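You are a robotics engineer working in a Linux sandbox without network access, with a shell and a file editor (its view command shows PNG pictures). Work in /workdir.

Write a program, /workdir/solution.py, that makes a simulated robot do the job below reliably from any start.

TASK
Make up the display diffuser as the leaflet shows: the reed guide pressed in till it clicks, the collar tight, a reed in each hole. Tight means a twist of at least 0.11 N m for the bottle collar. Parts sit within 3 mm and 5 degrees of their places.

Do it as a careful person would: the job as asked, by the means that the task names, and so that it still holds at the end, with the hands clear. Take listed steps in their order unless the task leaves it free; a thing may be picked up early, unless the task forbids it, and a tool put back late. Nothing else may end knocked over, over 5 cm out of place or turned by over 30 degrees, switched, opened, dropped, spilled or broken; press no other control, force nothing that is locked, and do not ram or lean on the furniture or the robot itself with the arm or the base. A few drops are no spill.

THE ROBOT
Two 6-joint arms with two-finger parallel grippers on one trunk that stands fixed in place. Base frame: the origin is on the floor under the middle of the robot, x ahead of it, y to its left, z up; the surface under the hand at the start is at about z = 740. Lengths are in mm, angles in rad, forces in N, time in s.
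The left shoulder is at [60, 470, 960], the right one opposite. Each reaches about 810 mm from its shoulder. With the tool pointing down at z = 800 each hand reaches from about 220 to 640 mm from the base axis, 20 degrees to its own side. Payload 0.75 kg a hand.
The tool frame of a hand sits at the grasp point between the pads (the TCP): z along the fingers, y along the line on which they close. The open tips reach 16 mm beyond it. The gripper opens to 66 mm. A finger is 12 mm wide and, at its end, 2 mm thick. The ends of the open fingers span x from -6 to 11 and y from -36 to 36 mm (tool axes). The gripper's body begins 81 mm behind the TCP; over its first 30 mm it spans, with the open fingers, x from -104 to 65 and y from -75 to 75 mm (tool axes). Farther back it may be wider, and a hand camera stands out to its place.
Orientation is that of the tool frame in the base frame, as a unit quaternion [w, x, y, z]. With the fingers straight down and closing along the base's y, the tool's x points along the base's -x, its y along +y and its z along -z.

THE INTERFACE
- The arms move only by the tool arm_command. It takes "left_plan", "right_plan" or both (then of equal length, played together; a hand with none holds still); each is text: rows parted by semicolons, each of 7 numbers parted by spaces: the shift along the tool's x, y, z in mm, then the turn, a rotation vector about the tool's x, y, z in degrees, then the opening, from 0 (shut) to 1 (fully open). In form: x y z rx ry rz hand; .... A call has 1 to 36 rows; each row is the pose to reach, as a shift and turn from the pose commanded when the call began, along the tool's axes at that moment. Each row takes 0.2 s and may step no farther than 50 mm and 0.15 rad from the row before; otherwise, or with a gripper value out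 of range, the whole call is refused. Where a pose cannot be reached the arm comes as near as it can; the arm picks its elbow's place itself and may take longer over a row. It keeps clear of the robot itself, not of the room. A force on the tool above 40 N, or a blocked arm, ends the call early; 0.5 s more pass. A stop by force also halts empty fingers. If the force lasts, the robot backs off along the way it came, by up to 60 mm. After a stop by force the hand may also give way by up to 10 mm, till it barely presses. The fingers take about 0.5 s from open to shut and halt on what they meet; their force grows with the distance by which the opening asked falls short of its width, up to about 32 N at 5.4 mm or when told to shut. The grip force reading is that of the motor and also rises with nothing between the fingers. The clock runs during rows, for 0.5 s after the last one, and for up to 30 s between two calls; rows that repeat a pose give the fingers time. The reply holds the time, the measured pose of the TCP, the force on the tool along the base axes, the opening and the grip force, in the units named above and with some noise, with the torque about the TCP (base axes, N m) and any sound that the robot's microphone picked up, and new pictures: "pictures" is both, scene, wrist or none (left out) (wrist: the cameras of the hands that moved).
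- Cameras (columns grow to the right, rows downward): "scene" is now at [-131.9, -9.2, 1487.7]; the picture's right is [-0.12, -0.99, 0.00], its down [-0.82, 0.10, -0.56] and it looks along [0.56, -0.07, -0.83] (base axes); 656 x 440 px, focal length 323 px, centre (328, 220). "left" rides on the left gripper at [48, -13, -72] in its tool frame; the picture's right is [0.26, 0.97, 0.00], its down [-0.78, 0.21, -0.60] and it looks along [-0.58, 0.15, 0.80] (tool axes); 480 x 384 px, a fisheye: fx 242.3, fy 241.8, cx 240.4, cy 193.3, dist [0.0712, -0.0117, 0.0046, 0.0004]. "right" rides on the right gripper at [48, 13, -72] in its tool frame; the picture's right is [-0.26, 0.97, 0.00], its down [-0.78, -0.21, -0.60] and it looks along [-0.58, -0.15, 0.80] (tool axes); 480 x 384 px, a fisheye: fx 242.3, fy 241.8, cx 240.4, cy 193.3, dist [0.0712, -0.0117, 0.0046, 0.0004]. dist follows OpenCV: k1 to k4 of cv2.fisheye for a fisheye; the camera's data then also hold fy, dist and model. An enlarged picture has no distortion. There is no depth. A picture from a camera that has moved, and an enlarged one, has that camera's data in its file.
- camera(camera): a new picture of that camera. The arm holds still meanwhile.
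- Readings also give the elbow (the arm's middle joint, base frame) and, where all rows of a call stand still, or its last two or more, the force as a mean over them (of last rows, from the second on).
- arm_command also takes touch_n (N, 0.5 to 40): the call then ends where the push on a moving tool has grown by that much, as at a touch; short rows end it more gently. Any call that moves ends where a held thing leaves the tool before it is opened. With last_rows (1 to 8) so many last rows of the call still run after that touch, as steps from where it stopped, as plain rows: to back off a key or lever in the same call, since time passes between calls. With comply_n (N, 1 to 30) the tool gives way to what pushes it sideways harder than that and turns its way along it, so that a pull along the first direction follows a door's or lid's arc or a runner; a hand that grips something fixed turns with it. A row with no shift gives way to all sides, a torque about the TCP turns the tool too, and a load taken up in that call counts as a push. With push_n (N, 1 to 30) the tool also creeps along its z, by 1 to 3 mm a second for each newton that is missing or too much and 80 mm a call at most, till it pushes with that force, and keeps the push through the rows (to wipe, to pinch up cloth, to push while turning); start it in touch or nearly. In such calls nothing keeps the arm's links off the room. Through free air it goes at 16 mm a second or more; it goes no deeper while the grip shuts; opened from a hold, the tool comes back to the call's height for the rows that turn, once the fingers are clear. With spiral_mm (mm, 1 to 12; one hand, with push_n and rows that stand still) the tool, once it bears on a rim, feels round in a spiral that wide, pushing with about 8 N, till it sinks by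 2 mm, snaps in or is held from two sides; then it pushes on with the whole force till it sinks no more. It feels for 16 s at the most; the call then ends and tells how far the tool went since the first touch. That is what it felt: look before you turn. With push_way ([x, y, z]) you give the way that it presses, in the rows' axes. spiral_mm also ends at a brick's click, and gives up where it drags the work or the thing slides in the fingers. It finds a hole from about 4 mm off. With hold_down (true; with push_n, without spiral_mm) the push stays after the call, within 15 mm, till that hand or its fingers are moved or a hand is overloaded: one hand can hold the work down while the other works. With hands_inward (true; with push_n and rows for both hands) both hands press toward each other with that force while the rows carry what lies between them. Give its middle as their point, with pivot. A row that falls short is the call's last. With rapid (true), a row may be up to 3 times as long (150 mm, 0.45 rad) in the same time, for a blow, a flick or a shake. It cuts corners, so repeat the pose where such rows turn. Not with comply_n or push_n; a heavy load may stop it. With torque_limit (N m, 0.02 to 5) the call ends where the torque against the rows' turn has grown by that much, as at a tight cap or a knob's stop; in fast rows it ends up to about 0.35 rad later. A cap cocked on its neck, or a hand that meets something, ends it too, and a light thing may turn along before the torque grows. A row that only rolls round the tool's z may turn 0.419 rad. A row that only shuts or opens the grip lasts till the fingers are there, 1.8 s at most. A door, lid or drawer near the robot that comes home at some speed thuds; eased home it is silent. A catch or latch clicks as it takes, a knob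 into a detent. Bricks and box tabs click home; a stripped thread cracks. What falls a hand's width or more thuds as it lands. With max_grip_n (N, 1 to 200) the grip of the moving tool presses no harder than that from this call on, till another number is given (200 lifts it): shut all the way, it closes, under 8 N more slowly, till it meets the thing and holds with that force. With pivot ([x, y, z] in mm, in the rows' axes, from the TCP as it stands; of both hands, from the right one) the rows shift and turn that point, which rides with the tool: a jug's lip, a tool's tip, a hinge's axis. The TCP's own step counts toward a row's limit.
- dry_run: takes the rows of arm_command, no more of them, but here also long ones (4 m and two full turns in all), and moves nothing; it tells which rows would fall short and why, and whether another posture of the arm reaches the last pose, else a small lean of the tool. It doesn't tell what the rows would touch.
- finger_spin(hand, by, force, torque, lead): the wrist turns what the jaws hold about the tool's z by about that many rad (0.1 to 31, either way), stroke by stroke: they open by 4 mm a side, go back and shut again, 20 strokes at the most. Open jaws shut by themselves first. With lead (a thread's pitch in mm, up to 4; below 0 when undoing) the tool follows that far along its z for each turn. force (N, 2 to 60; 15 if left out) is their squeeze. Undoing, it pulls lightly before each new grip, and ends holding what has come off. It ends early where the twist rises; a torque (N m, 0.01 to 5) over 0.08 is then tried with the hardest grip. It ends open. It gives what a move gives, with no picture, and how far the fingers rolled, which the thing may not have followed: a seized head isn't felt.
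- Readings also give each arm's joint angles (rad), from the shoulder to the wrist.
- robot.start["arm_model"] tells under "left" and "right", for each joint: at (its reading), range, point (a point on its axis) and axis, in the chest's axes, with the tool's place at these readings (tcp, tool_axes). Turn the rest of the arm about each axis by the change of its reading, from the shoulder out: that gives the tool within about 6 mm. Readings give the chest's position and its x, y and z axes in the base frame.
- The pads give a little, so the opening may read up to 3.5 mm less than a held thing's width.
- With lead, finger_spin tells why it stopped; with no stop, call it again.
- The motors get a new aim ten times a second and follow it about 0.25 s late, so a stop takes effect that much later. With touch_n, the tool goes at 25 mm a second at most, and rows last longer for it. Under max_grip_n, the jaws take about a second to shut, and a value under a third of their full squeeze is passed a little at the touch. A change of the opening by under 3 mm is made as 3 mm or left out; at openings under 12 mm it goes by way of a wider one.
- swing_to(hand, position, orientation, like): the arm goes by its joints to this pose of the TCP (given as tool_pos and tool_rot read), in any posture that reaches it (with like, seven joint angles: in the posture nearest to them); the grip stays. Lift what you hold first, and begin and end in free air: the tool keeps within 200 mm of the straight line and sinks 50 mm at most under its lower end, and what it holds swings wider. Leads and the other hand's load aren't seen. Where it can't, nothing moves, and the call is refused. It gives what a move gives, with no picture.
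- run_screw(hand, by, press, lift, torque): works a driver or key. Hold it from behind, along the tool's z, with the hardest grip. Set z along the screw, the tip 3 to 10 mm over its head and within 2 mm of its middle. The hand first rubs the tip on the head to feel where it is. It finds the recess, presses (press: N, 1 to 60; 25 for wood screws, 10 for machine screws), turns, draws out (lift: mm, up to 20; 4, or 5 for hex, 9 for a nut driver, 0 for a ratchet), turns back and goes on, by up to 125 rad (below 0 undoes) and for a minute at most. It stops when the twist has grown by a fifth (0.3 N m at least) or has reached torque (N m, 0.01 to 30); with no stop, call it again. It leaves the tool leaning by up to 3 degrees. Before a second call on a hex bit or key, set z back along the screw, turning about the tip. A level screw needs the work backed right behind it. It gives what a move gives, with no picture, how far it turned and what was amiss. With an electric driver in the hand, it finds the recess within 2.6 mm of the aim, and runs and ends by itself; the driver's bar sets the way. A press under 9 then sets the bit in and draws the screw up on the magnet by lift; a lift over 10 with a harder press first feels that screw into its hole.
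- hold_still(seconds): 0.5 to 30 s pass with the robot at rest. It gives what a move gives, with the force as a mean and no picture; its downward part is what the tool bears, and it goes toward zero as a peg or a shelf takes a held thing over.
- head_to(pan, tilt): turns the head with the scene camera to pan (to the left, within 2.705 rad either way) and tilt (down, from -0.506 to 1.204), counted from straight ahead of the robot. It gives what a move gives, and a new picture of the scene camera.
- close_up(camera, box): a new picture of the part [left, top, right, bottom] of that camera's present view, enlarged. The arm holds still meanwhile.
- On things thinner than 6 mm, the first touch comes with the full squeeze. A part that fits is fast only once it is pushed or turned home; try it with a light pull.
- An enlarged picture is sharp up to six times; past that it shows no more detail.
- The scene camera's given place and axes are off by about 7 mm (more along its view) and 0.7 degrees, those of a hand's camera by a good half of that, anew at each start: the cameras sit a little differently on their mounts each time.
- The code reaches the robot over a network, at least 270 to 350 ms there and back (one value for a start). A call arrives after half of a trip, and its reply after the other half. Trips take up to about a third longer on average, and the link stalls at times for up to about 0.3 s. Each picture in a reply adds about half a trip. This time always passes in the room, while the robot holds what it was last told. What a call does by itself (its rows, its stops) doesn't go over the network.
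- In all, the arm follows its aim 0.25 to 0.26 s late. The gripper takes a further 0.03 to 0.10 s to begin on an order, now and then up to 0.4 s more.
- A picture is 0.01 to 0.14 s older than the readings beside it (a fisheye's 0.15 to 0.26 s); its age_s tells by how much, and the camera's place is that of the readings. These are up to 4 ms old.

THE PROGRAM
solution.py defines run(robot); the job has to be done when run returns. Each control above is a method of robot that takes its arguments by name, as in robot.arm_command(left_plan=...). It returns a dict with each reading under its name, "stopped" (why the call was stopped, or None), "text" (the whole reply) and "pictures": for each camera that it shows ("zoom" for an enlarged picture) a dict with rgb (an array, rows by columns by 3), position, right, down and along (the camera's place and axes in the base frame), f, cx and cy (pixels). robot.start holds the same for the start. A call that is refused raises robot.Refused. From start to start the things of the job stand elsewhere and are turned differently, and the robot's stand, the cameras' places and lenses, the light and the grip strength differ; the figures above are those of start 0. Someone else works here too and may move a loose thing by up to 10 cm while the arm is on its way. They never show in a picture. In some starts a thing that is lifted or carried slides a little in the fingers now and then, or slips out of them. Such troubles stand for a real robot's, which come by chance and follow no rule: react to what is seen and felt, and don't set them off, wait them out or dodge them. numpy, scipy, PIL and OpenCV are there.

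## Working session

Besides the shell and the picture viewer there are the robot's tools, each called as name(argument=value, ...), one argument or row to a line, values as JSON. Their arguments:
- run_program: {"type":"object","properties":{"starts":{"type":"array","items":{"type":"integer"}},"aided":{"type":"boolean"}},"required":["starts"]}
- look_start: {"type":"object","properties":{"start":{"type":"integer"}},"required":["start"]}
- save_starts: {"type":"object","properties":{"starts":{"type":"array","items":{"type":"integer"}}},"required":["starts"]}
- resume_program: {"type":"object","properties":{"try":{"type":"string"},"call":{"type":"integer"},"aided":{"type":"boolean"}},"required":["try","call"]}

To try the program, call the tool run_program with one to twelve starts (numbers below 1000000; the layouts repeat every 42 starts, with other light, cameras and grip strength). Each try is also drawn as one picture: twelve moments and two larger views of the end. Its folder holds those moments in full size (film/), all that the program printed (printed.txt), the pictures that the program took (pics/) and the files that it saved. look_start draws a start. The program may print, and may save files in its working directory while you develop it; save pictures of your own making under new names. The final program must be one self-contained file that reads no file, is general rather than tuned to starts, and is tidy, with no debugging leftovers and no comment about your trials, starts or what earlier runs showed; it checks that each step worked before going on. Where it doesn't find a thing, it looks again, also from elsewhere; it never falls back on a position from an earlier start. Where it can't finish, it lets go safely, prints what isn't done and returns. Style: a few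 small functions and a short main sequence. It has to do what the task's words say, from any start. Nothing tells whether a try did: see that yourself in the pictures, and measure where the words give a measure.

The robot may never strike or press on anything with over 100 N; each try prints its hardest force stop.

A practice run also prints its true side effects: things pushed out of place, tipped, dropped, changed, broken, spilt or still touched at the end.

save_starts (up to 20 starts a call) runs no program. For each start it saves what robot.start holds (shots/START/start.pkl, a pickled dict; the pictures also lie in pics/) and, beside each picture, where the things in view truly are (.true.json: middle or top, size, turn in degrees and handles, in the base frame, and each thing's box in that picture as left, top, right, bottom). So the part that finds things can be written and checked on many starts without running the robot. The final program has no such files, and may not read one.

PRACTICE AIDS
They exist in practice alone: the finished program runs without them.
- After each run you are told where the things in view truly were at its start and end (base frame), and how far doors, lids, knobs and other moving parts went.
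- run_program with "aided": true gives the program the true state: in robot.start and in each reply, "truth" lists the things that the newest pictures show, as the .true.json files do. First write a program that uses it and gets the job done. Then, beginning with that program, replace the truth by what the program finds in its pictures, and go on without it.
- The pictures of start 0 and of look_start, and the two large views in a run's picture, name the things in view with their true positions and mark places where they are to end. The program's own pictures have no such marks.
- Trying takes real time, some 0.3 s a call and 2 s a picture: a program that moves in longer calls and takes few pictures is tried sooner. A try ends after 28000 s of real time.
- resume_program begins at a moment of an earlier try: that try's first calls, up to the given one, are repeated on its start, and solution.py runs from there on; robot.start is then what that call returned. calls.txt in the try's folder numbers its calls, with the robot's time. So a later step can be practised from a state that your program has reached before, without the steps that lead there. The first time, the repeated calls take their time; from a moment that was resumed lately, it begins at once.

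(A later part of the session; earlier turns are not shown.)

run_program(
  starts=[5,7,10,19,4,1,6,9,12,15,16,18],
  aided=true,
)

```text
start 5: the program ran to its end; ended at 1453 s after 800 calls; force stops 0; side effects: none; picture: runs/029_start5/film.png
truly, at the start (base frame, mm): diffuser bottle middle [544.0, -266.0, 768.0], turned 97.0 degrees; diffuser reed middle [336.0, -340.0, 762.0], turned 180.0 degrees; diffuser reed middle [358.0, -340.0, 762.0], turned 180.0 degrees; diffuser reed middle [380.0, -340.0, 762.0], turned 180.0 degrees; diffuser reed middle [402.0, -340.0, 762.0], turned 180.0 degrees; diffuser reed middle [424.0, -340.0, 762.0], turned 180.0 degrees; reed guide middle [467.0, 12.0, 756.0], turned 110.0 degrees; bottle collar middle [482.0, 82.0, 759.0], turned 159.0 degrees; teak plinth middle [390.0, -130.0, 761.0], turned -90.0 degrees; diffuser parts board middle [380.0, -150.0, 751.0], turned -90.0 degrees
truly, at the end (base frame, mm): diffuser bottle middle [389.0, -131.0, 798.0], turned -125.0 degrees; diffuser reed middle [394.0, -123.0, 860.0], turned 45.0 degrees; diffuser reed middle [396.0, -132.0, 860.0], turned 44.0 degrees; diffuser reed middle [386.0, -122.0, 860.0], turned 45.0 degrees; diffuser reed middle [388.0, -141.0, 860.0], turned 45.0 degrees; diffuser reed middle [381.0, -134.0, 860.0], turned 46.0 degrees; reed guide middle [389.0, -131.0, 842.0], turned 178.0 degrees; bottle collar middle [389.0, -131.0, 840.0], turned -138.0 degrees; diffuser parts board middle [379.0, -150.0, 751.0], turned -90.0 degrees
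t=1453 calls 800 survey 102; bottle 158; guide 104; collar 347; reed 130; reed 86; reed 94; reed 92; reed 88

start 7: the program ran to its end; ended at 1718 s after 955 calls; force stops 0; side effects: none; picture: runs/029_start7/film.png
truly, at the start (base frame, mm): diffuser bottle middle [445.0, -67.0, 788.0], turned 100.0 degrees; diffuser reed middle [286.0, -290.0, 762.0], turned 180.0 degrees; diffuser reed middle [308.0, -290.0, 762.0], turned 180.0 degrees; diffuser reed middle [330.0, -290.0, 762.0], turned 180.0 degrees; diffuser reed middle [352.0, -290.0, 762.0], turned 180.0 degrees; diffuser reed middle [374.0, -290.0, 762.0], turned 180.0 degrees; reed guide middle [243.0, -181.0, 756.0], turned 2.0 degrees; bottle collar middle [200.0, 127.0, 752.0], turned -98.0 degrees; teak plinth middle [340.0, -80.0, 761.0], turned -90.0 degrees; diffuser parts board middle [330.0, -100.0, 751.0], turned -90.0 degrees; diffuser leaflet middle [646.0, -133.0, 873.0], turned -97.0 degrees
truly, at the end (base frame, mm): diffuser bottle middle [339.0, -81.0, 798.0], turned 161.0 degrees; diffuser reed middle [337.0, -87.0, 860.0], turned 55.0 degrees; diffuser reed middle [331.0, -77.0, 860.0], turned 55.0 degrees; diffuser reed middle [347.0, -87.0, 860.0], turned 54.0 degrees; diffuser reed middle [341.0, -72.0, 860.0], turned 56.0 degrees; diffuser reed middle [349.0, -79.0, 860.0], turned 54.0 degrees; reed guide middle [339.0, -81.0, 842.0], turned -142.0 degrees; bottle collar middle [339.0, -81.0, 840.0], turned 48.0 degrees
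t601 Setback: the reed guide does not go in
t683 Setback: the bottle is not where it was
t=1718 calls 955 survey 102; bottle 102; guide 398; collar 386; reed 122; reed 93; reed 94; reed 89; reed 85

start 10: the program ran to its end; ended at 1454 s after 808 calls; force stops 0; side effects: none; picture: runs/029_start10/film.png
truly, at the start (base frame, mm): diffuser bottle middle [337.0, 105.0, 792.0], turned -94.0 degrees; diffuser reed middle [286.0, -290.0, 762.0], turned -180.0 degrees; diffuser reed middle [308.0, -290.0, 762.0], turned -180.0 degrees; diffuser reed middle [330.0, -290.0, 762.0], turned -180.0 degrees; diffuser reed middle [352.0, -290.0, 762.0], turned -180.0 degrees; diffuser reed middle [374.0, -290.0, 762.0], turned -180.0 degrees; reed guide middle [218.0, -172.0, 754.0], turned -146.0 degrees; bottle collar middle [218.0, 6.0, 757.0], turned -46.0 degrees; teak plinth middle [340.0, -80.0, 761.0], turned -90.0 degrees; diffuser parts board middle [330.0, -100.0, 751.0], turned -90.0 degrees; diffuser leaflet middle [650.0, -92.0, 873.0], turned -81.0 degrees
truly, at the end (base frame, mm): diffuser bottle middle [339.0, -81.0, 798.0], turned -44.0 degrees; diffuser reed middle [345.0, -77.0, 860.0], turned 53.0 degrees; diffuser reed middle [337.0, -72.0, 860.0], turned 55.0 degrees; diffuser reed middle [344.0, -88.0, 860.0], turned 53.0 degrees; diffuser reed middle [329.0, -81.0, 860.0], turned 56.0 degrees; diffuser reed middle [337.0, -88.0, 860.0], turned 54.0 degrees; reed guide middle [339.0, -81.0, 842.0], turned -137.0 degrees; bottle collar middle [339.0, -81.0, 840.0], turned 80.0 degrees
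t=1454 calls 808 survey 137; bottle 99; guide 255; collar 255; reed 117; reed 83; reed 90; reed 84; reed 84

start 19: the program ran to its end; ended at 1458 s after 796 calls; force stops 0; side effects: none; picture: runs/029_start19/film.png
truly, at the start (base frame, mm): diffuser bottle middle [420.0, 100.0, 792.0], turned -90.0 degrees; diffuser reed middle [336.0, -240.0, 762.0], turned -180.0 degrees; diffuser reed middle [358.0, -240.0, 762.0], turned -180.0 degrees; diffuser reed middle [380.0, -240.0, 762.0], turned -180.0 degrees; diffuser reed middle [402.0, -240.0, 762.0], turned -180.0 degrees; diffuser reed middle [424.0, -240.0, 762.0], turned -180.0 degrees; reed guide middle [348.0, 130.0, 756.0], turned -160.0 degrees; bottle collar middle [441.0, 190.0, 761.0], turned -110.0 degrees; teak plinth middle [390.0, -30.0, 761.0], turned -90.0 degrees; diffuser parts board middle [380.0, -50.0, 751.0], turned -90.0 degrees; diffuser leaflet middle [718.0, -106.0, 873.0], turned -77.0 degrees
truly, at the end (base frame, mm): diffuser bottle middle [389.0, -33.0, 798.0], turned 159.0 degrees; diffuser reed middle [395.0, -36.0, 860.0], turned 50.0 degrees; diffuser reed middle [385.0, -24.0, 860.0], turned 53.0 degrees; diffuser reed middle [387.0, -43.0, 860.0], turned 52.0 degrees; diffuser reed middle [379.0, -32.0, 860.0], turned 53.0 degrees; diffuser reed middle [393.0, -28.0, 860.0], turned 52.0 degrees; reed guide middle [389.0, -33.0, 842.0], turned 88.0 degrees; bottle collar middle [389.0, -33.0, 840.0], turned -21.0 degrees
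t=1458 calls 796 survey 93; bottle 111; guide 104; collar 404; reed 115; reed 114; reed 93; reed 91; reed 87

start 4: the program ran to its end; ended at 1605 s after 894 calls; force stops 0; side effects: none; picture: runs/029_start4/film.png
truly, at the start (base frame, mm): diffuser bottle middle [559.0, 184.0, 792.0], turned -54.0 degrees; diffuser reed middle [436.0, -190.0, 762.0], turned -180.0 degrees; diffuser reed middle [458.0, -190.0, 762.0], turned -180.0 degrees; diffuser reed middle [480.0, -190.0, 762.0], turned -180.0 degrees; diffuser reed middle [502.0, -190.0, 762.0], turned -180.0 degrees; diffuser reed middle [524.0, -190.0, 762.0], turned -180.0 degrees; reed guide middle [372.0, 178.0, 748.0], turned -43.0 degrees; bottle collar middle [439.0, 224.0, 761.0], turned -45.0 degrees; teak plinth middle [490.0, 20.0, 761.0], turned -90.0 degrees; diffuser parts board middle [480.0, 0.0, 751.0], turned -90.0 degrees
truly, at the end (base frame, mm): diffuser bottle middle [479.0, 32.0, 798.0], turned -116.0 degrees; diffuser reed middle [486.0, 34.0, 860.0], turned 48.0 degrees; diffuser reed middle [479.0, 40.0, 860.0], turned 49.0 degrees; diffuser reed middle [470.0, 35.0, 860.0], turned 50.0 degrees; diffuser reed middle [475.0, 25.0, 860.0], turned 50.0 degrees; diffuser reed middle [483.0, 27.0, 860.0], turned 48.0 degrees; reed guide middle [479.0, 32.0, 842.0], turned 11.0 degrees; bottle collar middle [479.0, 32.0, 840.0], turned 12.0 degrees
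t=1604 calls 894 survey 104; bottle 114; guide 158; collar 500; reed 120; reed 94; reed 83; reed 94; reed 100

start 1: the program ran to its end; ended at 1475 s after 829 calls; force stops 9, the hardest at 66 N; side effects: none; picture: runs/029_start1/film.png
truly, at the start (base frame, mm): diffuser bottle middle [510.0, 252.0, 792.0], turned -125.0 degrees; diffuser reed middle [386.0, -90.0, 762.0], turned -180.0 degrees; diffuser reed middle [408.0, -90.0, 762.0], turned -180.0 degrees; diffuser reed middle [430.0, -90.0, 762.0], turned -180.0 degrees; diffuser reed middle [452.0, -90.0, 762.0], turned -180.0 degrees; diffuser reed middle [474.0, -90.0, 762.0], turned -180.0 degrees; reed guide middle [322.0, 303.0, 748.0], turned 48.0 degrees; bottle collar middle [406.0, 330.0, 761.0], turned 76.0 degrees; teak plinth middle [440.0, 120.0, 761.0], turned -90.0 degrees; diffuser parts board middle [430.0, 100.0, 751.0], turned -90.0 degrees
truly, at the end (base frame, mm): diffuser bottle middle [445.0, 115.0, 798.0], turned 166.0 degrees; diffuser reed middle [438.0, 109.0, 860.0], turned 57.0 degrees; diffuser reed middle [449.0, 110.0, 860.0], turned 55.0 degrees; diffuser reed middle [438.0, 122.0, 860.0], turned 57.0 degrees; diffuser reed middle [455.0, 117.0, 860.0], turned 54.0 degrees; diffuser reed middle [446.0, 123.0, 860.0], turned 56.0 degrees; reed guide middle [445.0, 115.0, 842.0], turned -161.0 degrees; bottle collar middle [445.0, 115.0, 840.0], turned -165.0 degrees
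t451 Setback: the bottle does not go in
t=1475 calls 829 survey 87; bottle 292; guide 119; collar 252; reed 134; reed 88; reed 85; reed 83; reed 76

start 6: the program ran to its end; ended at 1142 s after 608 calls; force stops 0; side effects: none; picture: runs/029_start6/film.png
truly, at the start (base frame, mm): diffuser bottle middle [445.0, 164.0, 788.0], turned -14.0 degrees; diffuser reed middle [286.0, -190.0, 762.0], turned -180.0 degrees; diffuser reed middle [308.0, -190.0, 762.0], turned -180.0 degrees; diffuser reed middle [330.0, -190.0, 762.0], turned -180.0 degrees; diffuser reed middle [352.0, -190.0, 762.0], turned -180.0 degrees; diffuser reed middle [374.0, -190.0, 762.0], turned -180.0 degrees; reed guide middle [346.0, 123.0, 756.0], turned -29.0 degrees; bottle collar middle [270.0, 216.0, 761.0], turned -71.0 degrees; teak plinth middle [340.0, 20.0, 761.0], turned -90.0 degrees; diffuser parts board middle [330.0, 0.0, 751.0], turned -90.0 degrees; diffuser leaflet middle [658.0, -79.0, 873.0], turned -76.0 degrees
truly, at the end (base frame, mm): diffuser bottle middle [339.0, 22.0, 798.0], turned -175.0 degrees; diffuser reed middle [286.0, -190.0, 762.0], turned 180.0 degrees; diffuser reed middle [308.0, -190.0, 762.0], turned 180.0 degrees; diffuser reed middle [330.0, -190.0, 762.0], turned 180.0 degrees; diffuser reed middle [352.0, -190.0, 762.0], turned 180.0 degrees; diffuser reed middle [374.0, -190.0, 762.0], turned 180.0 degrees; reed guide middle [337.0, 22.0, 847.0], turned 26.0 degrees; bottle collar middle [338.0, 22.0, 846.0], turned 144.0 degrees
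t447 Setback: the reed guide is no longer where it was
t745 Setback: the collar is stuck before it is down
t820 Setback: the collar is stuck before it is down
t893 Setback: the collar is stuck before it is down
t966 Setback: the collar is stuck before it is down
t1052 Setback: the collar is stuck before it is down
t1124 Setback: the collar is stuck before it is down
t1141 Stopped: too many setbacks. Not done: the collar, a reed, a reed, a reed, a reed, a reed.
t=1141 calls 608 survey 95; bottle 92; guide 168

start 9: the program ran to its end; ended at 1480 s after 806 calls; force stops 0; side effects: none; picture: runs/029_start9/film.png
truly, at the start (base frame, mm): diffuser bottle middle [499.0, -137.0, 788.0], turned 144.0 degrees; diffuser reed middle [336.0, -340.0, 762.0], turned -180.0 degrees; diffuser reed middle [358.0, -340.0, 762.0], turned -180.0 degrees; diffuser reed middle [380.0, -340.0, 762.0], turned -180.0 degrees; diffuser reed middle [402.0, -340.0, 762.0], turned -180.0 degrees; diffuser reed middle [424.0, -340.0, 762.0], turned -180.0 degrees; reed guide middle [520.0, 36.0, 747.0], turned 104.0 degrees; bottle collar middle [365.0, 89.0, 761.0], turned -77.0 degrees; teak plinth middle [390.0, -130.0, 761.0], turned -90.0 degrees; diffuser parts board middle [380.0, -150.0, 751.0], turned -90.0 degrees; diffuser leaflet middle [709.0, -211.0, 873.0], turned -76.0 degrees
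truly, at the end (base frame, mm): diffuser bottle middle [387.0, -133.0, 798.0], turned -134.0 degrees; diffuser reed middle [396.0, -131.0, 860.0], turned 45.0 degrees; diffuser reed middle [388.0, -124.0, 860.0], turned 47.0 degrees; diffuser reed middle [394.0, -139.0, 860.0], turned 44.0 degrees; diffuser reed middle [380.0, -133.0, 860.0], turned 47.0 degrees; diffuser reed middle [383.0, -138.0, 860.0], turned 47.0 degrees; reed guide middle [387.0, -133.0, 842.0], turned 147.0 degrees; bottle collar middle [387.0, -133.0, 840.0], turned 164.0 degrees; diffuser parts board middle [379.0, -150.0, 751.0], turned -90.0 degrees
t=1480 calls 806 survey 100; bottle 107; guide 253; collar 256; reed 125; reed 89; reed 101; reed 96; reed 96

start 12: the program ran to its end; ended at 1482 s after 827 calls; force stops 0; side effects: none; picture: runs/029_start12/film.png
truly, at the start (base frame, mm): diffuser bottle middle [548.0, -94.0, 788.0], turned -156.0 degrees; diffuser reed middle [386.0, -290.0, 762.0], turned 180.0 degrees; diffuser reed middle [408.0, -290.0, 762.0], turned 180.0 degrees; diffuser reed middle [430.0, -290.0, 762.0], turned 180.0 degrees; diffuser reed middle [452.0, -290.0, 762.0], turned 180.0 degrees; diffuser reed middle [474.0, -290.0, 762.0], turned 180.0 degrees; reed guide middle [478.0, 76.0, 756.0], turned -61.0 degrees; bottle collar middle [294.0, -80.0, 752.0], turned 176.0 degrees; teak plinth middle [440.0, -80.0, 761.0], turned -90.0 degrees; diffuser parts board middle [430.0, -100.0, 751.0], turned -90.0 degrees
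truly, at the end (base frame, mm): diffuser bottle middle [436.0, -84.0, 798.0], turned -86.0 degrees; diffuser reed middle [433.0, -74.0, 860.0], turned 48.0 degrees; diffuser reed middle [432.0, -89.0, 860.0], turned 48.0 degrees; diffuser reed middle [427.0, -81.0, 860.0], turned 48.0 degrees; diffuser reed middle [442.0, -92.0, 860.0], turned 44.0 degrees; diffuser reed middle [444.0, -79.0, 860.0], turned 46.0 degrees; reed guide middle [436.0, -84.0, 842.0], turned -68.0 degrees; bottle collar middle [436.0, -84.0, 840.0], turned 68.0 degrees
t457 Setback: the reed guide is no longer where it was
t=1482 calls 827 survey 106; bottle 92; guide 316; collar 254; reed 118; reed 82; reed 83; reed 86; reed 91

start 15: the program ran to its end; ended at 1253 s after 715 calls; force stops 0; side effects: none; picture: runs/029_start15/film.png
truly, at the start (base frame, mm): diffuser bottle middle [445.0, -8.0, 788.0], turned -169.0 degrees; diffuser reed middle [286.0, -90.0, 762.0], turned 180.0 degrees; diffuser reed middle [308.0, -90.0, 762.0], turned 180.0 degrees; diffuser reed middle [330.0, -90.0, 762.0], turned 180.0 degrees; diffuser reed middle [352.0, -90.0, 762.0], turned 180.0 degrees; diffuser reed middle [374.0, -90.0, 762.0], turned 180.0 degrees; reed guide middle [240.0, 25.0, 756.0], turned -24.0 degrees; bottle collar middle [199.0, 187.0, 752.0], turned -72.0 degrees; teak plinth middle [340.0, 120.0, 761.0], turned -90.0 degrees; diffuser parts board middle [330.0, 100.0, 751.0], turned -90.0 degrees; diffuser leaflet middle [682.0, 99.0, 873.0], turned -110.0 degrees
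truly, at the end (base frame, mm): diffuser bottle middle [335.0, 124.0, 798.0], turned 9.0 degrees; diffuser reed middle [342.0, 123.0, 860.0], turned 64.0 degrees; diffuser reed middle [329.0, 121.0, 860.0], turned 66.0 degrees; diffuser reed middle [334.0, 115.0, 860.0], turned 64.0 degrees; diffuser reed middle [331.0, 133.0, 860.0], turned 65.0 degrees; diffuser reed middle [340.0, 132.0, 860.0], turned 65.0 degrees; reed guide middle [335.0, 124.0, 842.0], turned -41.0 degrees; bottle collar middle [335.0, 124.0, 840.0], turned 67.0 degrees; teak plinth middle [336.0, 124.0, 761.0], turned -91.0 degrees
t=1253 calls 715 survey 110; bottle 82; guide 96; collar 289; reed 109; reed 79; reed 84; reed 78; reed 89

start 16: the program ran to its end; ended at 1332 s after 787 calls; force stops 0; side effects: none; picture: runs/029_start16/film.png
truly, at the start (base frame, mm): diffuser bottle middle [495.0, 244.0, 788.0], turned 82.0 degrees; diffuser reed middle [336.0, -140.0, 762.0], turned 180.0 degrees; diffuser reed middle [358.0, -140.0, 762.0], turned 180.0 degrees; diffuser reed middle [380.0, -140.0, 762.0], turned 180.0 degrees; diffuser reed middle [402.0, -140.0, 762.0], turned 180.0 degrees; diffuser reed middle [424.0, -140.0, 762.0], turned 180.0 degrees; reed guide middle [418.0, 252.0, 756.0], turned 31.0 degrees; bottle collar middle [335.0, 264.0, 761.0], turned 65.0 degrees; teak plinth middle [390.0, 70.0, 761.0], turned -90.0 degrees; diffuser parts board middle [380.0, 50.0, 751.0], turned -90.0 degrees; diffuser leaflet middle [728.0, -49.0, 873.0], turned -75.0 degrees
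truly, at the end (base frame, mm): diffuser bottle middle [389.0, 71.0, 798.0], turned -173.0 degrees; diffuser reed middle [396.0, 74.0, 860.0], turned 58.0 degrees; diffuser reed middle [384.0, 79.0, 860.0], turned 58.0 degrees; diffuser reed middle [397.0, 66.0, 860.0], turned 57.0 degrees; diffuser reed middle [386.0, 65.0, 860.0], turned 57.0 degrees; diffuser reed middle [382.0, 72.0, 860.0], turned 57.0 degrees; reed guide middle [389.0, 71.0, 842.0], turned 164.0 degrees; bottle collar middle [389.0, 71.0, 840.0], turned -45.0 degrees
t802 Setback: the collar does not sit straight on the bottle
t=1332 calls 787 survey 88; bottle 115; guide 108; collar 355; reed 111; reed 79; reed 85; reed 83; reed 80

start 18: the program ran to its end; ended at 1429 s after 766 calls; force stops 0; side effects: none; picture: runs/029_start18/film.png
truly, at the start (base frame, mm): diffuser bottle middle [413.0, 77.0, 792.0], turned -68.0 degrees; diffuser reed middle [286.0, -290.0, 762.0], turned -180.0 degrees; diffuser reed middle [308.0, -290.0, 762.0], turned -180.0 degrees; diffuser reed middle [330.0, -290.0, 762.0], turned -180.0 degrees; diffuser reed middle [352.0, -290.0, 762.0], turned -180.0 degrees; diffuser reed middle [374.0, -290.0, 762.0], turned -180.0 degrees; reed guide middle [321.0, 81.0, 756.0], turned 21.0 degrees; bottle collar middle [431.0, 158.0, 760.0], turned 174.0 degrees; teak plinth middle [340.0, -80.0, 761.0], turned -90.0 degrees; diffuser parts board middle [330.0, -100.0, 751.0], turned -90.0 degrees; diffuser leaflet middle [656.0, -137.0, 873.0], turned -91.0 degrees
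truly, at the end (base frame, mm): diffuser bottle middle [339.0, -79.0, 798.0], turned -25.0 degrees; diffuser reed middle [347.0, -75.0, 860.0], turned 53.0 degrees; diffuser reed middle [341.0, -69.0, 860.0], turned 54.0 degrees; diffuser reed middle [344.0, -83.0, 860.0], turned 53.0 degrees; diffuser reed middle [331.0, -73.0, 860.0], turned 54.0 degrees; diffuser reed middle [334.0, -83.0, 860.0], turned 54.0 degrees; reed guide middle [339.0, -79.0, 842.0], turned 69.0 degrees; bottle collar middle [339.0, -79.0, 840.0], turned -57.0 degrees
t=1429 calls 766 survey 99; bottle 98; guide 129; collar 362; reed 115; reed 87; reed 90; reed 92; reed 95
```

```bash
cd /workdir; cat dev/tr.sh; dev/tr.sh 029_start6 440 750 210
```

```text
#!/bin/bash
# tr.sh RUN t0 t1 [width]
awk -v a=$2 -v b=$3 '$2>=a && $2<=b' /workdir/runs/$1/trace.txt | grep -v "travel(\|^.\{12\} *grip(\|= anchored\|best_stroke(\|anchored(\| feel(\|= locate\|KEPT" | sed 's/, collar@\[[^]]*\] tilt [0-9.]*, z/ z/; s/  */ /g; s/ [0-9.]*s$//' | cut -c1-${4:-170}
 204 447.0 fit take 1 reed guide@[346.3 123. 755. ] tilt 17.4 m1.9 s0.37 n67 d [-1.8 0.6 -0.4] TRUE [346.0, 123.0, 756.0] tilt 0 yaw -29.0
 204 447.0 xx take Setback the reed guide is no longer where it was
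 204 447.0 xx fetch Setback the reed guide is no longer where it was
 204 447.0 PRINT Setback: the reed guide is no longer where it was
 204 447.0 recover()
 211 463.1 fit find_plinth 1 plinth@[340. 20.4 756. ] tilt 0.0 m3.3 s0.82 n114 d [-0.1 0.1 -0. ] TRUE [340.0, 20.0, 761.0] tilt 0 yaw -90.0
 211 463.1 locate(reed guide)
 211 463.1 inspect(reed guide@[348.2 122.3 755.4] tilt 19.1 m4.4 s0.52 n62)
 218 478.2 fit inspect 1 reed guide@[346.8 122.7 759.2] tilt 22.1 m4.4 s0.85 n59 d [-1.4 0.3 3.8] TRUE [346.0, 123.0, 756.0] tilt 0 yaw -29.0
 218 478.2 fit inspect 1 reed guide@[345.7 123. 757.6] tilt 0.3 m4.5 s1.00 n66 d [ 0. -0. -0.] TRUE [346.0, 123.0, 756.0] tilt 0 yaw -29.0
 218 478.2 fit inspect 1 collar@[344.8 123.4 764.6] tilt 17.8 m1.6 s0.25 n200 d [ 0.6 0.1 -2.7] TRUE [270.0, 216.0, 761.0] tilt 0 yaw -71.0
 218 478.2 = inspect reed guide@[345.7 123. 757.6] tilt 0.3 m4.5 s1.00 n66
 218 478.2 fetch(reed guide, [344.7 22.2 842.5], 0.45)
 218 478.2 locate(reed guide)
 218 478.2 take(pick(left cost 0.9 lean 0 grip 3.5), reed guide@[345.7 123. 757.6] tilt 0.3 m4.5 s1.00 n66)
 223 489.0 fit take 1 reed guide@[345.7 123.4 757.3] tilt 0.1 m4.8 s0.97 n66 d [ 0. 0.4 -0.3] TRUE [346.0, 123.0, 756.0] tilt 0 yaw -29.0
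 223 489.0 clasp(left, reed guide@[345.7 123.4 757.3] tilt 0.1 m4.8 s0.97 n66, reed guide@[-3. -2. 14.5] tilt 180.0, z[-0. -0. -1.])
 226 494.0 poise left tries 1 miss [ 0.7 0.15 -0.08] F [-0.4 1.7 2. ] q [-0.89 0.61 1.66 -0. 0.85 0.58]
 231 499.2 went [ 1.29 -1.79 -6.06] F [1. 0. 1.6] w 45.0
 234 504.1 check_grip(left)
 236 505.5 fit check_grip 1 reed guide@[346.6 123.2 793.4] tilt 16.1 m3.2 s0.64 n45 d [ 1.8 -0.7 -1.4] TRUE [347.0, 123.0, 794.0] tilt 0 yaw -29.0
 236 505.5 = fetch left
 236 505.5 lower_into(left, bottle@[340.7 20.2 799. ] tilt 0.0, 43.00, 6, 2)
 242 518.2 fit misplacement 1 bottle@[340.7 20. 799. ] tilt 0.0 m4.2 s0.81 n183 d [ 0. -0.2 0. ] TRUE [341.0, 20.0, 798.0] tilt 0 yaw -163.0
 242 518.2 fit misplacement 1 plinth@[340. 20. 755.7] tilt 0.0 m2.1 s1.00 n56 d [-0. -0.1 -0.3] TRUE [340.0, 20.0, 761.0] tilt 0 yaw -90.0
 242 518.2 fit misplacement 1 bottle@[340.7 20.1 799. ] tilt 0.0 m0.7 s0.79 n19 d [ 0.1 0.2 -0. ] TRUE [341.0, 20.0, 798.0] tilt 0 yaw -163.0
 242 518.2 fit lower_into 2 reed guide@[340.9 20.4 864.5] tilt 4.1 m4.0 s0.57 n90 d [ 0.4 -0.2 0. ] TRUE [340.0, 21.0, 865.0] tilt 17 yaw 69.0
 247 530.3 poise left tries 5 miss [-0.2 0.15 -1. ] F [-2.6 2.6 0.5] q [-0.89 0.82 0.98 -0.31 1.46 -1.09]
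 250 532.1 fit misplacement 1 bottle@[340.7 20. 799. ] tilt 0.0 m3.9 s0.79 n168 d [-0. -0. 0.] TRUE [341.0, 20.0, 798.0] tilt 0 yaw -163.0
 250 532.1 fit misplacement 1 plinth@[340.1 20.2 755.9] tilt 0.0 m2.1 s1.00 n59 d [ 0.1 0. -0.1] TRUE [340.0, 20.0, 761.0] tilt 0 yaw -90.0
 250 532.1 fit misplacement 1 bottle@[341. 19.9 799. ] tilt 0.0 m0.6 s0.88 n16 d [ 0.4 -0.1 -0. ] TRUE [341.0, 20.0, 798.0] tilt 0 yaw -163.0
 250 532.1 fit lower_into 2 reed guide@[340.8 19.8 853.4] tilt 4.4 m3.2 s0.59 n82 d [ 0.3 -0.2 0. ] TRUE [340.0, 20.0, 854.0] tilt 19 yaw 70.0
 252 538.0 poise left tries 2 miss [ 0.27 -0.37 0.39] F [-1.3 1.9 0.4] q [-0.88 0.89 0.86 -0.34 1.58 -1.11]
 260 546.4 went [-0.31 0.1 -8.89] F [ 0.8 -0.1 4.9] w 28.8
 260 546.4 let_go(left)
 263 550.9 press_home(left, bottle@[340.7 20. 799. ] tilt 0.0)
 267 560.3 height_on(left, reed guide, bottle@[340.7 20. 799. ] tilt 0.0, 44.50)
 270 562.1 fit misplacement 1 bottle@[340.6 20.1 799. ] tilt 0.0 m2.7 s0.71 n129 d [-0. 0.1 0. ] TRUE [341.0, 20.0, 798.0] tilt 0 yaw -163.0
 270 562.1 fit misplacement 1 plinth@[340.2 20.1 756.3] tilt 0.0 m3.1 s1.00 n90 d [ 0.2 -0.1 0.3] TRUE [340.0, 20.0, 761.0] tilt 0 yaw -90.0
 270 562.1 fit misplacement 1 bottle@[340. 19.7 799. ] tilt 0.0 m1.8 s0.66 n96 d [-0.6 -0.4 -0. ] TRUE [341.0, 20.0, 798.0] tilt 0 yaw -163.0
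 270 562.1 fit height_on 2 reed guide@[340.9 20. 845.4] tilt 4.2 m4.7 s0.57 n123 d [ 0.3 -0. 1.9] TRUE [339.0, 20.0, 846.0] tilt 29 yaw 72.0
 270 562.1 = height_on 46.37
 272 567.2 poise left tries 1 miss [-0. 0.02 0.73] F [ 0.7 -0.5 2.4] q [-1.02 0.72 1.11 -0. 1.3 0.05]
 277 572.4 went [ 0.52 -0.62 -1.72] F [-1.9 1.8 10.2] w 0.0
 278 573.4 bear [342.84 16.8 871.59] F [-1.5 1.6 9.3] 
 279 574.5 bear [342.52 17.08 871.4 ] F [ 1.9 -2.9 12.8] 
 280 575.5 bear [342.41 17.4 871.38] F [ 0.8 -0.4 14.9] 
 281 576.5 bear [342.4 17.5 871.4] F [-0.7 2.2 16. ] 
 282 577.6 bear [342.62 17.21 871.39] F [ 1.7 -2.5 18.9] 
 283 578.6 bear [342.4 17.32 871.37] F [ 2.2 -3.5 20. ] 
 284 579.6 bear [342.33 17.37 871.27] F [ 2.9 -4.7 21.9] 
 285 580.6 bear [342.23 17.37 871.27] F [ 1.6 -3. 24.9] 
 286 581.6 bear [341.91 17.6 871.27] F [ 1.4 0.5 24.4] 
 287 582.8 bear [341.81 17.81 871.17] F [ 2.5 -3. 27. ] 
 288 583.8 bear [341.81 17.81 871.17] F [ 1.7 -3.2 29.2] 
 289 584.9 bear [341.22 18.31 871.17] F [-0.3 2.3 26.7] 
 290 585.9 bear [341.22 18.32 871.1 ] F [-2.9 4.4 28.5] 
 291 586.9 bear [341.32 18.11 871.09] F [ 0.3 0.1 33.6] 
 292 587.9 bear [341.41 18.12 870.99] F [-1.2 2.4 35.9] 
 295 592.2 height_on(left, reed guide, bottle@[340.6 20.1 799. ] tilt 0.0, 43.50)
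 298 594.0 fit misplacement 1 bottle@[340. 20.5 799. ] tilt 0.0 m3.1 s0.75 n144 d [-0.6 0.5 -0. ] TRUE [340.0, 20.0, 798.0] tilt 0 yaw -163.0
 298 594.0 fit misplacement 1 plinth@[340.4 20.5 755.9] tilt 0.0 m3.2 s1.00 n89 d [ 1.1 -0.1 -0.1] TRUE [340.0, 20.0, 761.0] tilt 0 yaw -90.0
 298 594.0 fit misplacement 1 bottle@[339.5 20.7 799. ] tilt 0.0 m1.7 s0.54 n120 d [-0.5 0.2 0. ] TRUE [340.0, 20.0, 798.0] tilt 0 yaw -163.0
 298 594.0 fit height_on 2 reed guide@[338.5 21.1 845.4] tilt 7.0 m4.6 s0.42 n128 d [-1.5 0.6 2.9] TRUE [339.0, 20.0, 846.0] tilt 30 yaw 72.0
 298 594.0 = height_on 46.37
 298 594.0 STEP screw_collar
 299 594.0 fit find_plinth 1 plinth@[356.4 20.3 756. ] tilt 0.0 m1.7 s0.41 n147 d [17.1 -0.4 -0. ] TRUE [340.0, 20.0, 761.0] tilt 0 yaw -90.0
 299 594.0 locate(collar)
 299 594.0 fetch(collar, [344. 22.5 846.5], 0.45)
 299 594.0 locate(collar)
 299 594.0 take(pick(left cost 0.5 lean 0 grip 2.0), collar@[269.9 216.2 762. ] tilt 0.6 m6.2 s0.77 n192)
 305 609.5 fit take 1 collar@[269.3 216.6 762.4] tilt 0.7 m6.2 s0.75 n194 d [-0.6 0.5 0.3] TRUE [270.0, 216.0, 761.0] tilt 0 yaw -71.0
 305 609.5 clasp(left, collar@[269.3 216.6 762.4] tilt 0.7 m6.2 s0.75 n194 z[-0.01 0.01 -1. ])
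 309 617.2 poise left tries 2 miss [-0.27 -0.21 -0.06] F [-0.2 -0.9 1.7] q [-0.89 0.34 2.18 0. 0.62 -0.25]
 313 621.4 went [-0.3 0.4 -5.48] F [ 0. -0.1 1.1] w 57.0
 316 626.3 check_grip(left)
 318 627.6 fit check_grip 1 collar@[270.2 215.5 802.3] tilt 0.3 m5.0 s0.76 n164 d [0.3 0. 0.2] TRUE [271.0, 215.0, 801.0] tilt 0 yaw -71.0
 318 627.6 = fetch left
 318 627.6 lower_into(left, bottle@[340. 20.5 799. ] tilt 0.0, 51.00, 16, 5)
 324 639.9 fit misplacement 1 bottle@[339.9 20.4 799. ] tilt 0.0 m2.4 s0.70 n129 d [-0. -0.1 0. ] TRUE [340.0, 20.0, 798.0] tilt 0 yaw -163.0
 324 639.9 fit misplacement 1 plinth@[339.8 20.6 756. ] tilt 0.0 m2.3 s1.00 n64 d [ 0.5 -0.1 0. ] TRUE [340.0, 20.0, 761.0] tilt 0 yaw -90.0
 324 639.9 fit misplacement 1 bottle@[338. 20. 799.] tilt 0.0 m1.1 s0.65 n96 d [-1.9 -0.4 0. ] TRUE [340.0, 20.0, 798.0] tilt 0 yaw -163.0
 324 639.9 fit lower_into 2 collar@[341.6 21.4 878.5] tilt 0.4 m5.4 s0.61 n221 d [-0. 0. -0.] TRUE [341.0, 21.0, 878.0] tilt 0 yaw -73.0
 333 660.1 poise left tries 9 miss [ 0.72 -0.12 1.95] F [ 1.8 -1.8 2.1] q [-1.02 0.7 1.1 -0.01 1.33 -0.35]
 336 661.9 fit misplacement 1 bottle@[340. 20.4 799. ] tilt 0.0 m2.3 s0.69 n127 d [ 0. -0. 0.] TRUE [340.0, 20.0, 798.0] tilt 0 yaw -163.0
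 336 661.9 fit misplacement 1 plinth@[341.4 21.1 756.1] tilt 0.0 m2.2 s1.00 n63 d [2. 0.5 0.1] TRUE [340.0, 20.0, 761.0] tilt 0 yaw -90.0
 336 661.9 fit misplacement 1 bottle@[337.9 19.9 799. ] tilt 0.0 m1.1 s0.66 n89 d [-2. -0.5 0. ] TRUE [340.0, 20.0, 798.0] tilt 0 yaw -163.0
 336 661.9 fit lower_into 2 collar@[340.5 20.6 868.4] tilt 0.4 m5.1 s0.64 n225 d [ 0.1 0. -0. ] TRUE [340.0, 20.0, 868.0] tilt 0 yaw -73.0
 342 675.9 poise left tries 6 miss [0.14 0.17 1.55] F [0.4 0.7 0.7] q [-1.02 0.69 1.12 -0. 1.31 -0.35]
 354 688.4 went [ 1.08 -0.87 -14.57] F [ 1.6 -2. 8.1] w 40.6
 354 688.4 twist(left, 10, 2.50)
 362 700.4 = twist False
 362 700.4 twists [0.06, 0.05, 0.09, 0.11, 0.05, 0.02] drag 0.055 F [ 2.1 -1.6 2.7]
 362 700.4 let_go(left)
 365 704.2 tighten(left, bottle@[340. 20.4 799. ] tilt 0.0)
 365 704.2 = best_stroke [4.80 z[ 0. 0. -1.]]
 368 714.7 height_on(left, collar, bottle@[340. 20.4 799. ] tilt 0.0, 48.23)
 371 716.5 fit misplacement 1 bottle@[340.1 20.7 799. ] tilt 0.0 m1.9 s0.58 n109 d [ 0.1 0.2 -0. ] TRUE [340.0, 21.0, 798.0] tilt 0 yaw 166.0
 371 716.5 fit misplacement 1 plinth@[340.7 21.3 756.1] tilt 0.0 m2.9 s1.00 n76 d [1.2 0.5 0.1] TRUE [340.0, 20.0, 761.0] tilt 0 yaw -90.0
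 371 716.5 fit misplacement 1 bottle@[340.1 20.4 799. ] tilt 0.0 m1.5 s0.68 n78 d [-0. -0.3 0. ] TRUE [340.0, 21.0, 798.0] tilt 0 yaw 166.0
 371 716.5 fit height_on 2 collar@[339.9 21.3 847.5] tilt 0.8 m5.8 s0.68 n236 d [-0.2 0.6 0.2] TRUE [340.0, 21.0, 846.0] tilt 0 yaw 148.0
 371 716.5 = height_on 48.46
 371 716.5 clasp(left, collar@[340.1 20.7 847.5] tilt 0.0 z[ 0. 0. -1.])
 375 724.7 poise left tries 2 miss [-0.07 0.22 1.35] F [ 0.6 -0.9 2.1] q [-1.02 0.71 1.14 -0. 1.28 -2.38]
 379 728.9 went [-0.23 -0.18 -6.31] F [ 1.4 -1.5 1.4] w 57.4
 381 731.6 twist(left, 19, 4.80)
 386 738.8 = twist True
 386 738.8 twists [0.18, 0.2, 0.27] drag 0.055 F [ 1.8 -3.2 17.2]
 386 738.8 let_go(left)
 389 742.9 = best_stroke [4.80 z[ 0. 0. -1.]]
 389 742.9 height_on(left, collar, bottle@[340.1 20.7 799. ] tilt 0.0, 46.45)
 392 744.8 fit misplacement 1 bottle@[338.7 20.9 799. ] tilt 0.0 m1.4 s0.48 n100 d [-1.4 0.2 -0. ] TRUE [340.0, 21.0, 798.0] tilt 0 yaw 117.0
 392 744.8 fit misplacement 1 plinth@[339.5 21.2 755.7] tilt 0.0 m2.8 s1.00 n75 d [ 1.4 0.1 -0.3] TRUE [340.0, 21.0, 761.0] tilt 0 yaw -90.0
 392 744.8 fit misplacement 1 bottle@[336.5 20.7 799. ] tilt 0.0 m1.4 s0.71 n78 d [-2.2 -0.2 0. ] TRUE [340.0, 21.0, 798.0] tilt 0 yaw 117.0
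 392 744.8 fit height_on 2 collar@[340.4 21.9 847.5] tilt 1.8 m7.6 s0.57 n330 d [1.7 1. 2.1] TRUE [340.0, 21.0, 846.0] tilt 0 yaw 85.0
 392 744.8 = height_on 48.52
 392 744.8 xx tighten Setback the collar is stuck before it is down
 392 744.8 PRINT Setback: the collar is stuck before it is down
 392 744.8 recover()
```

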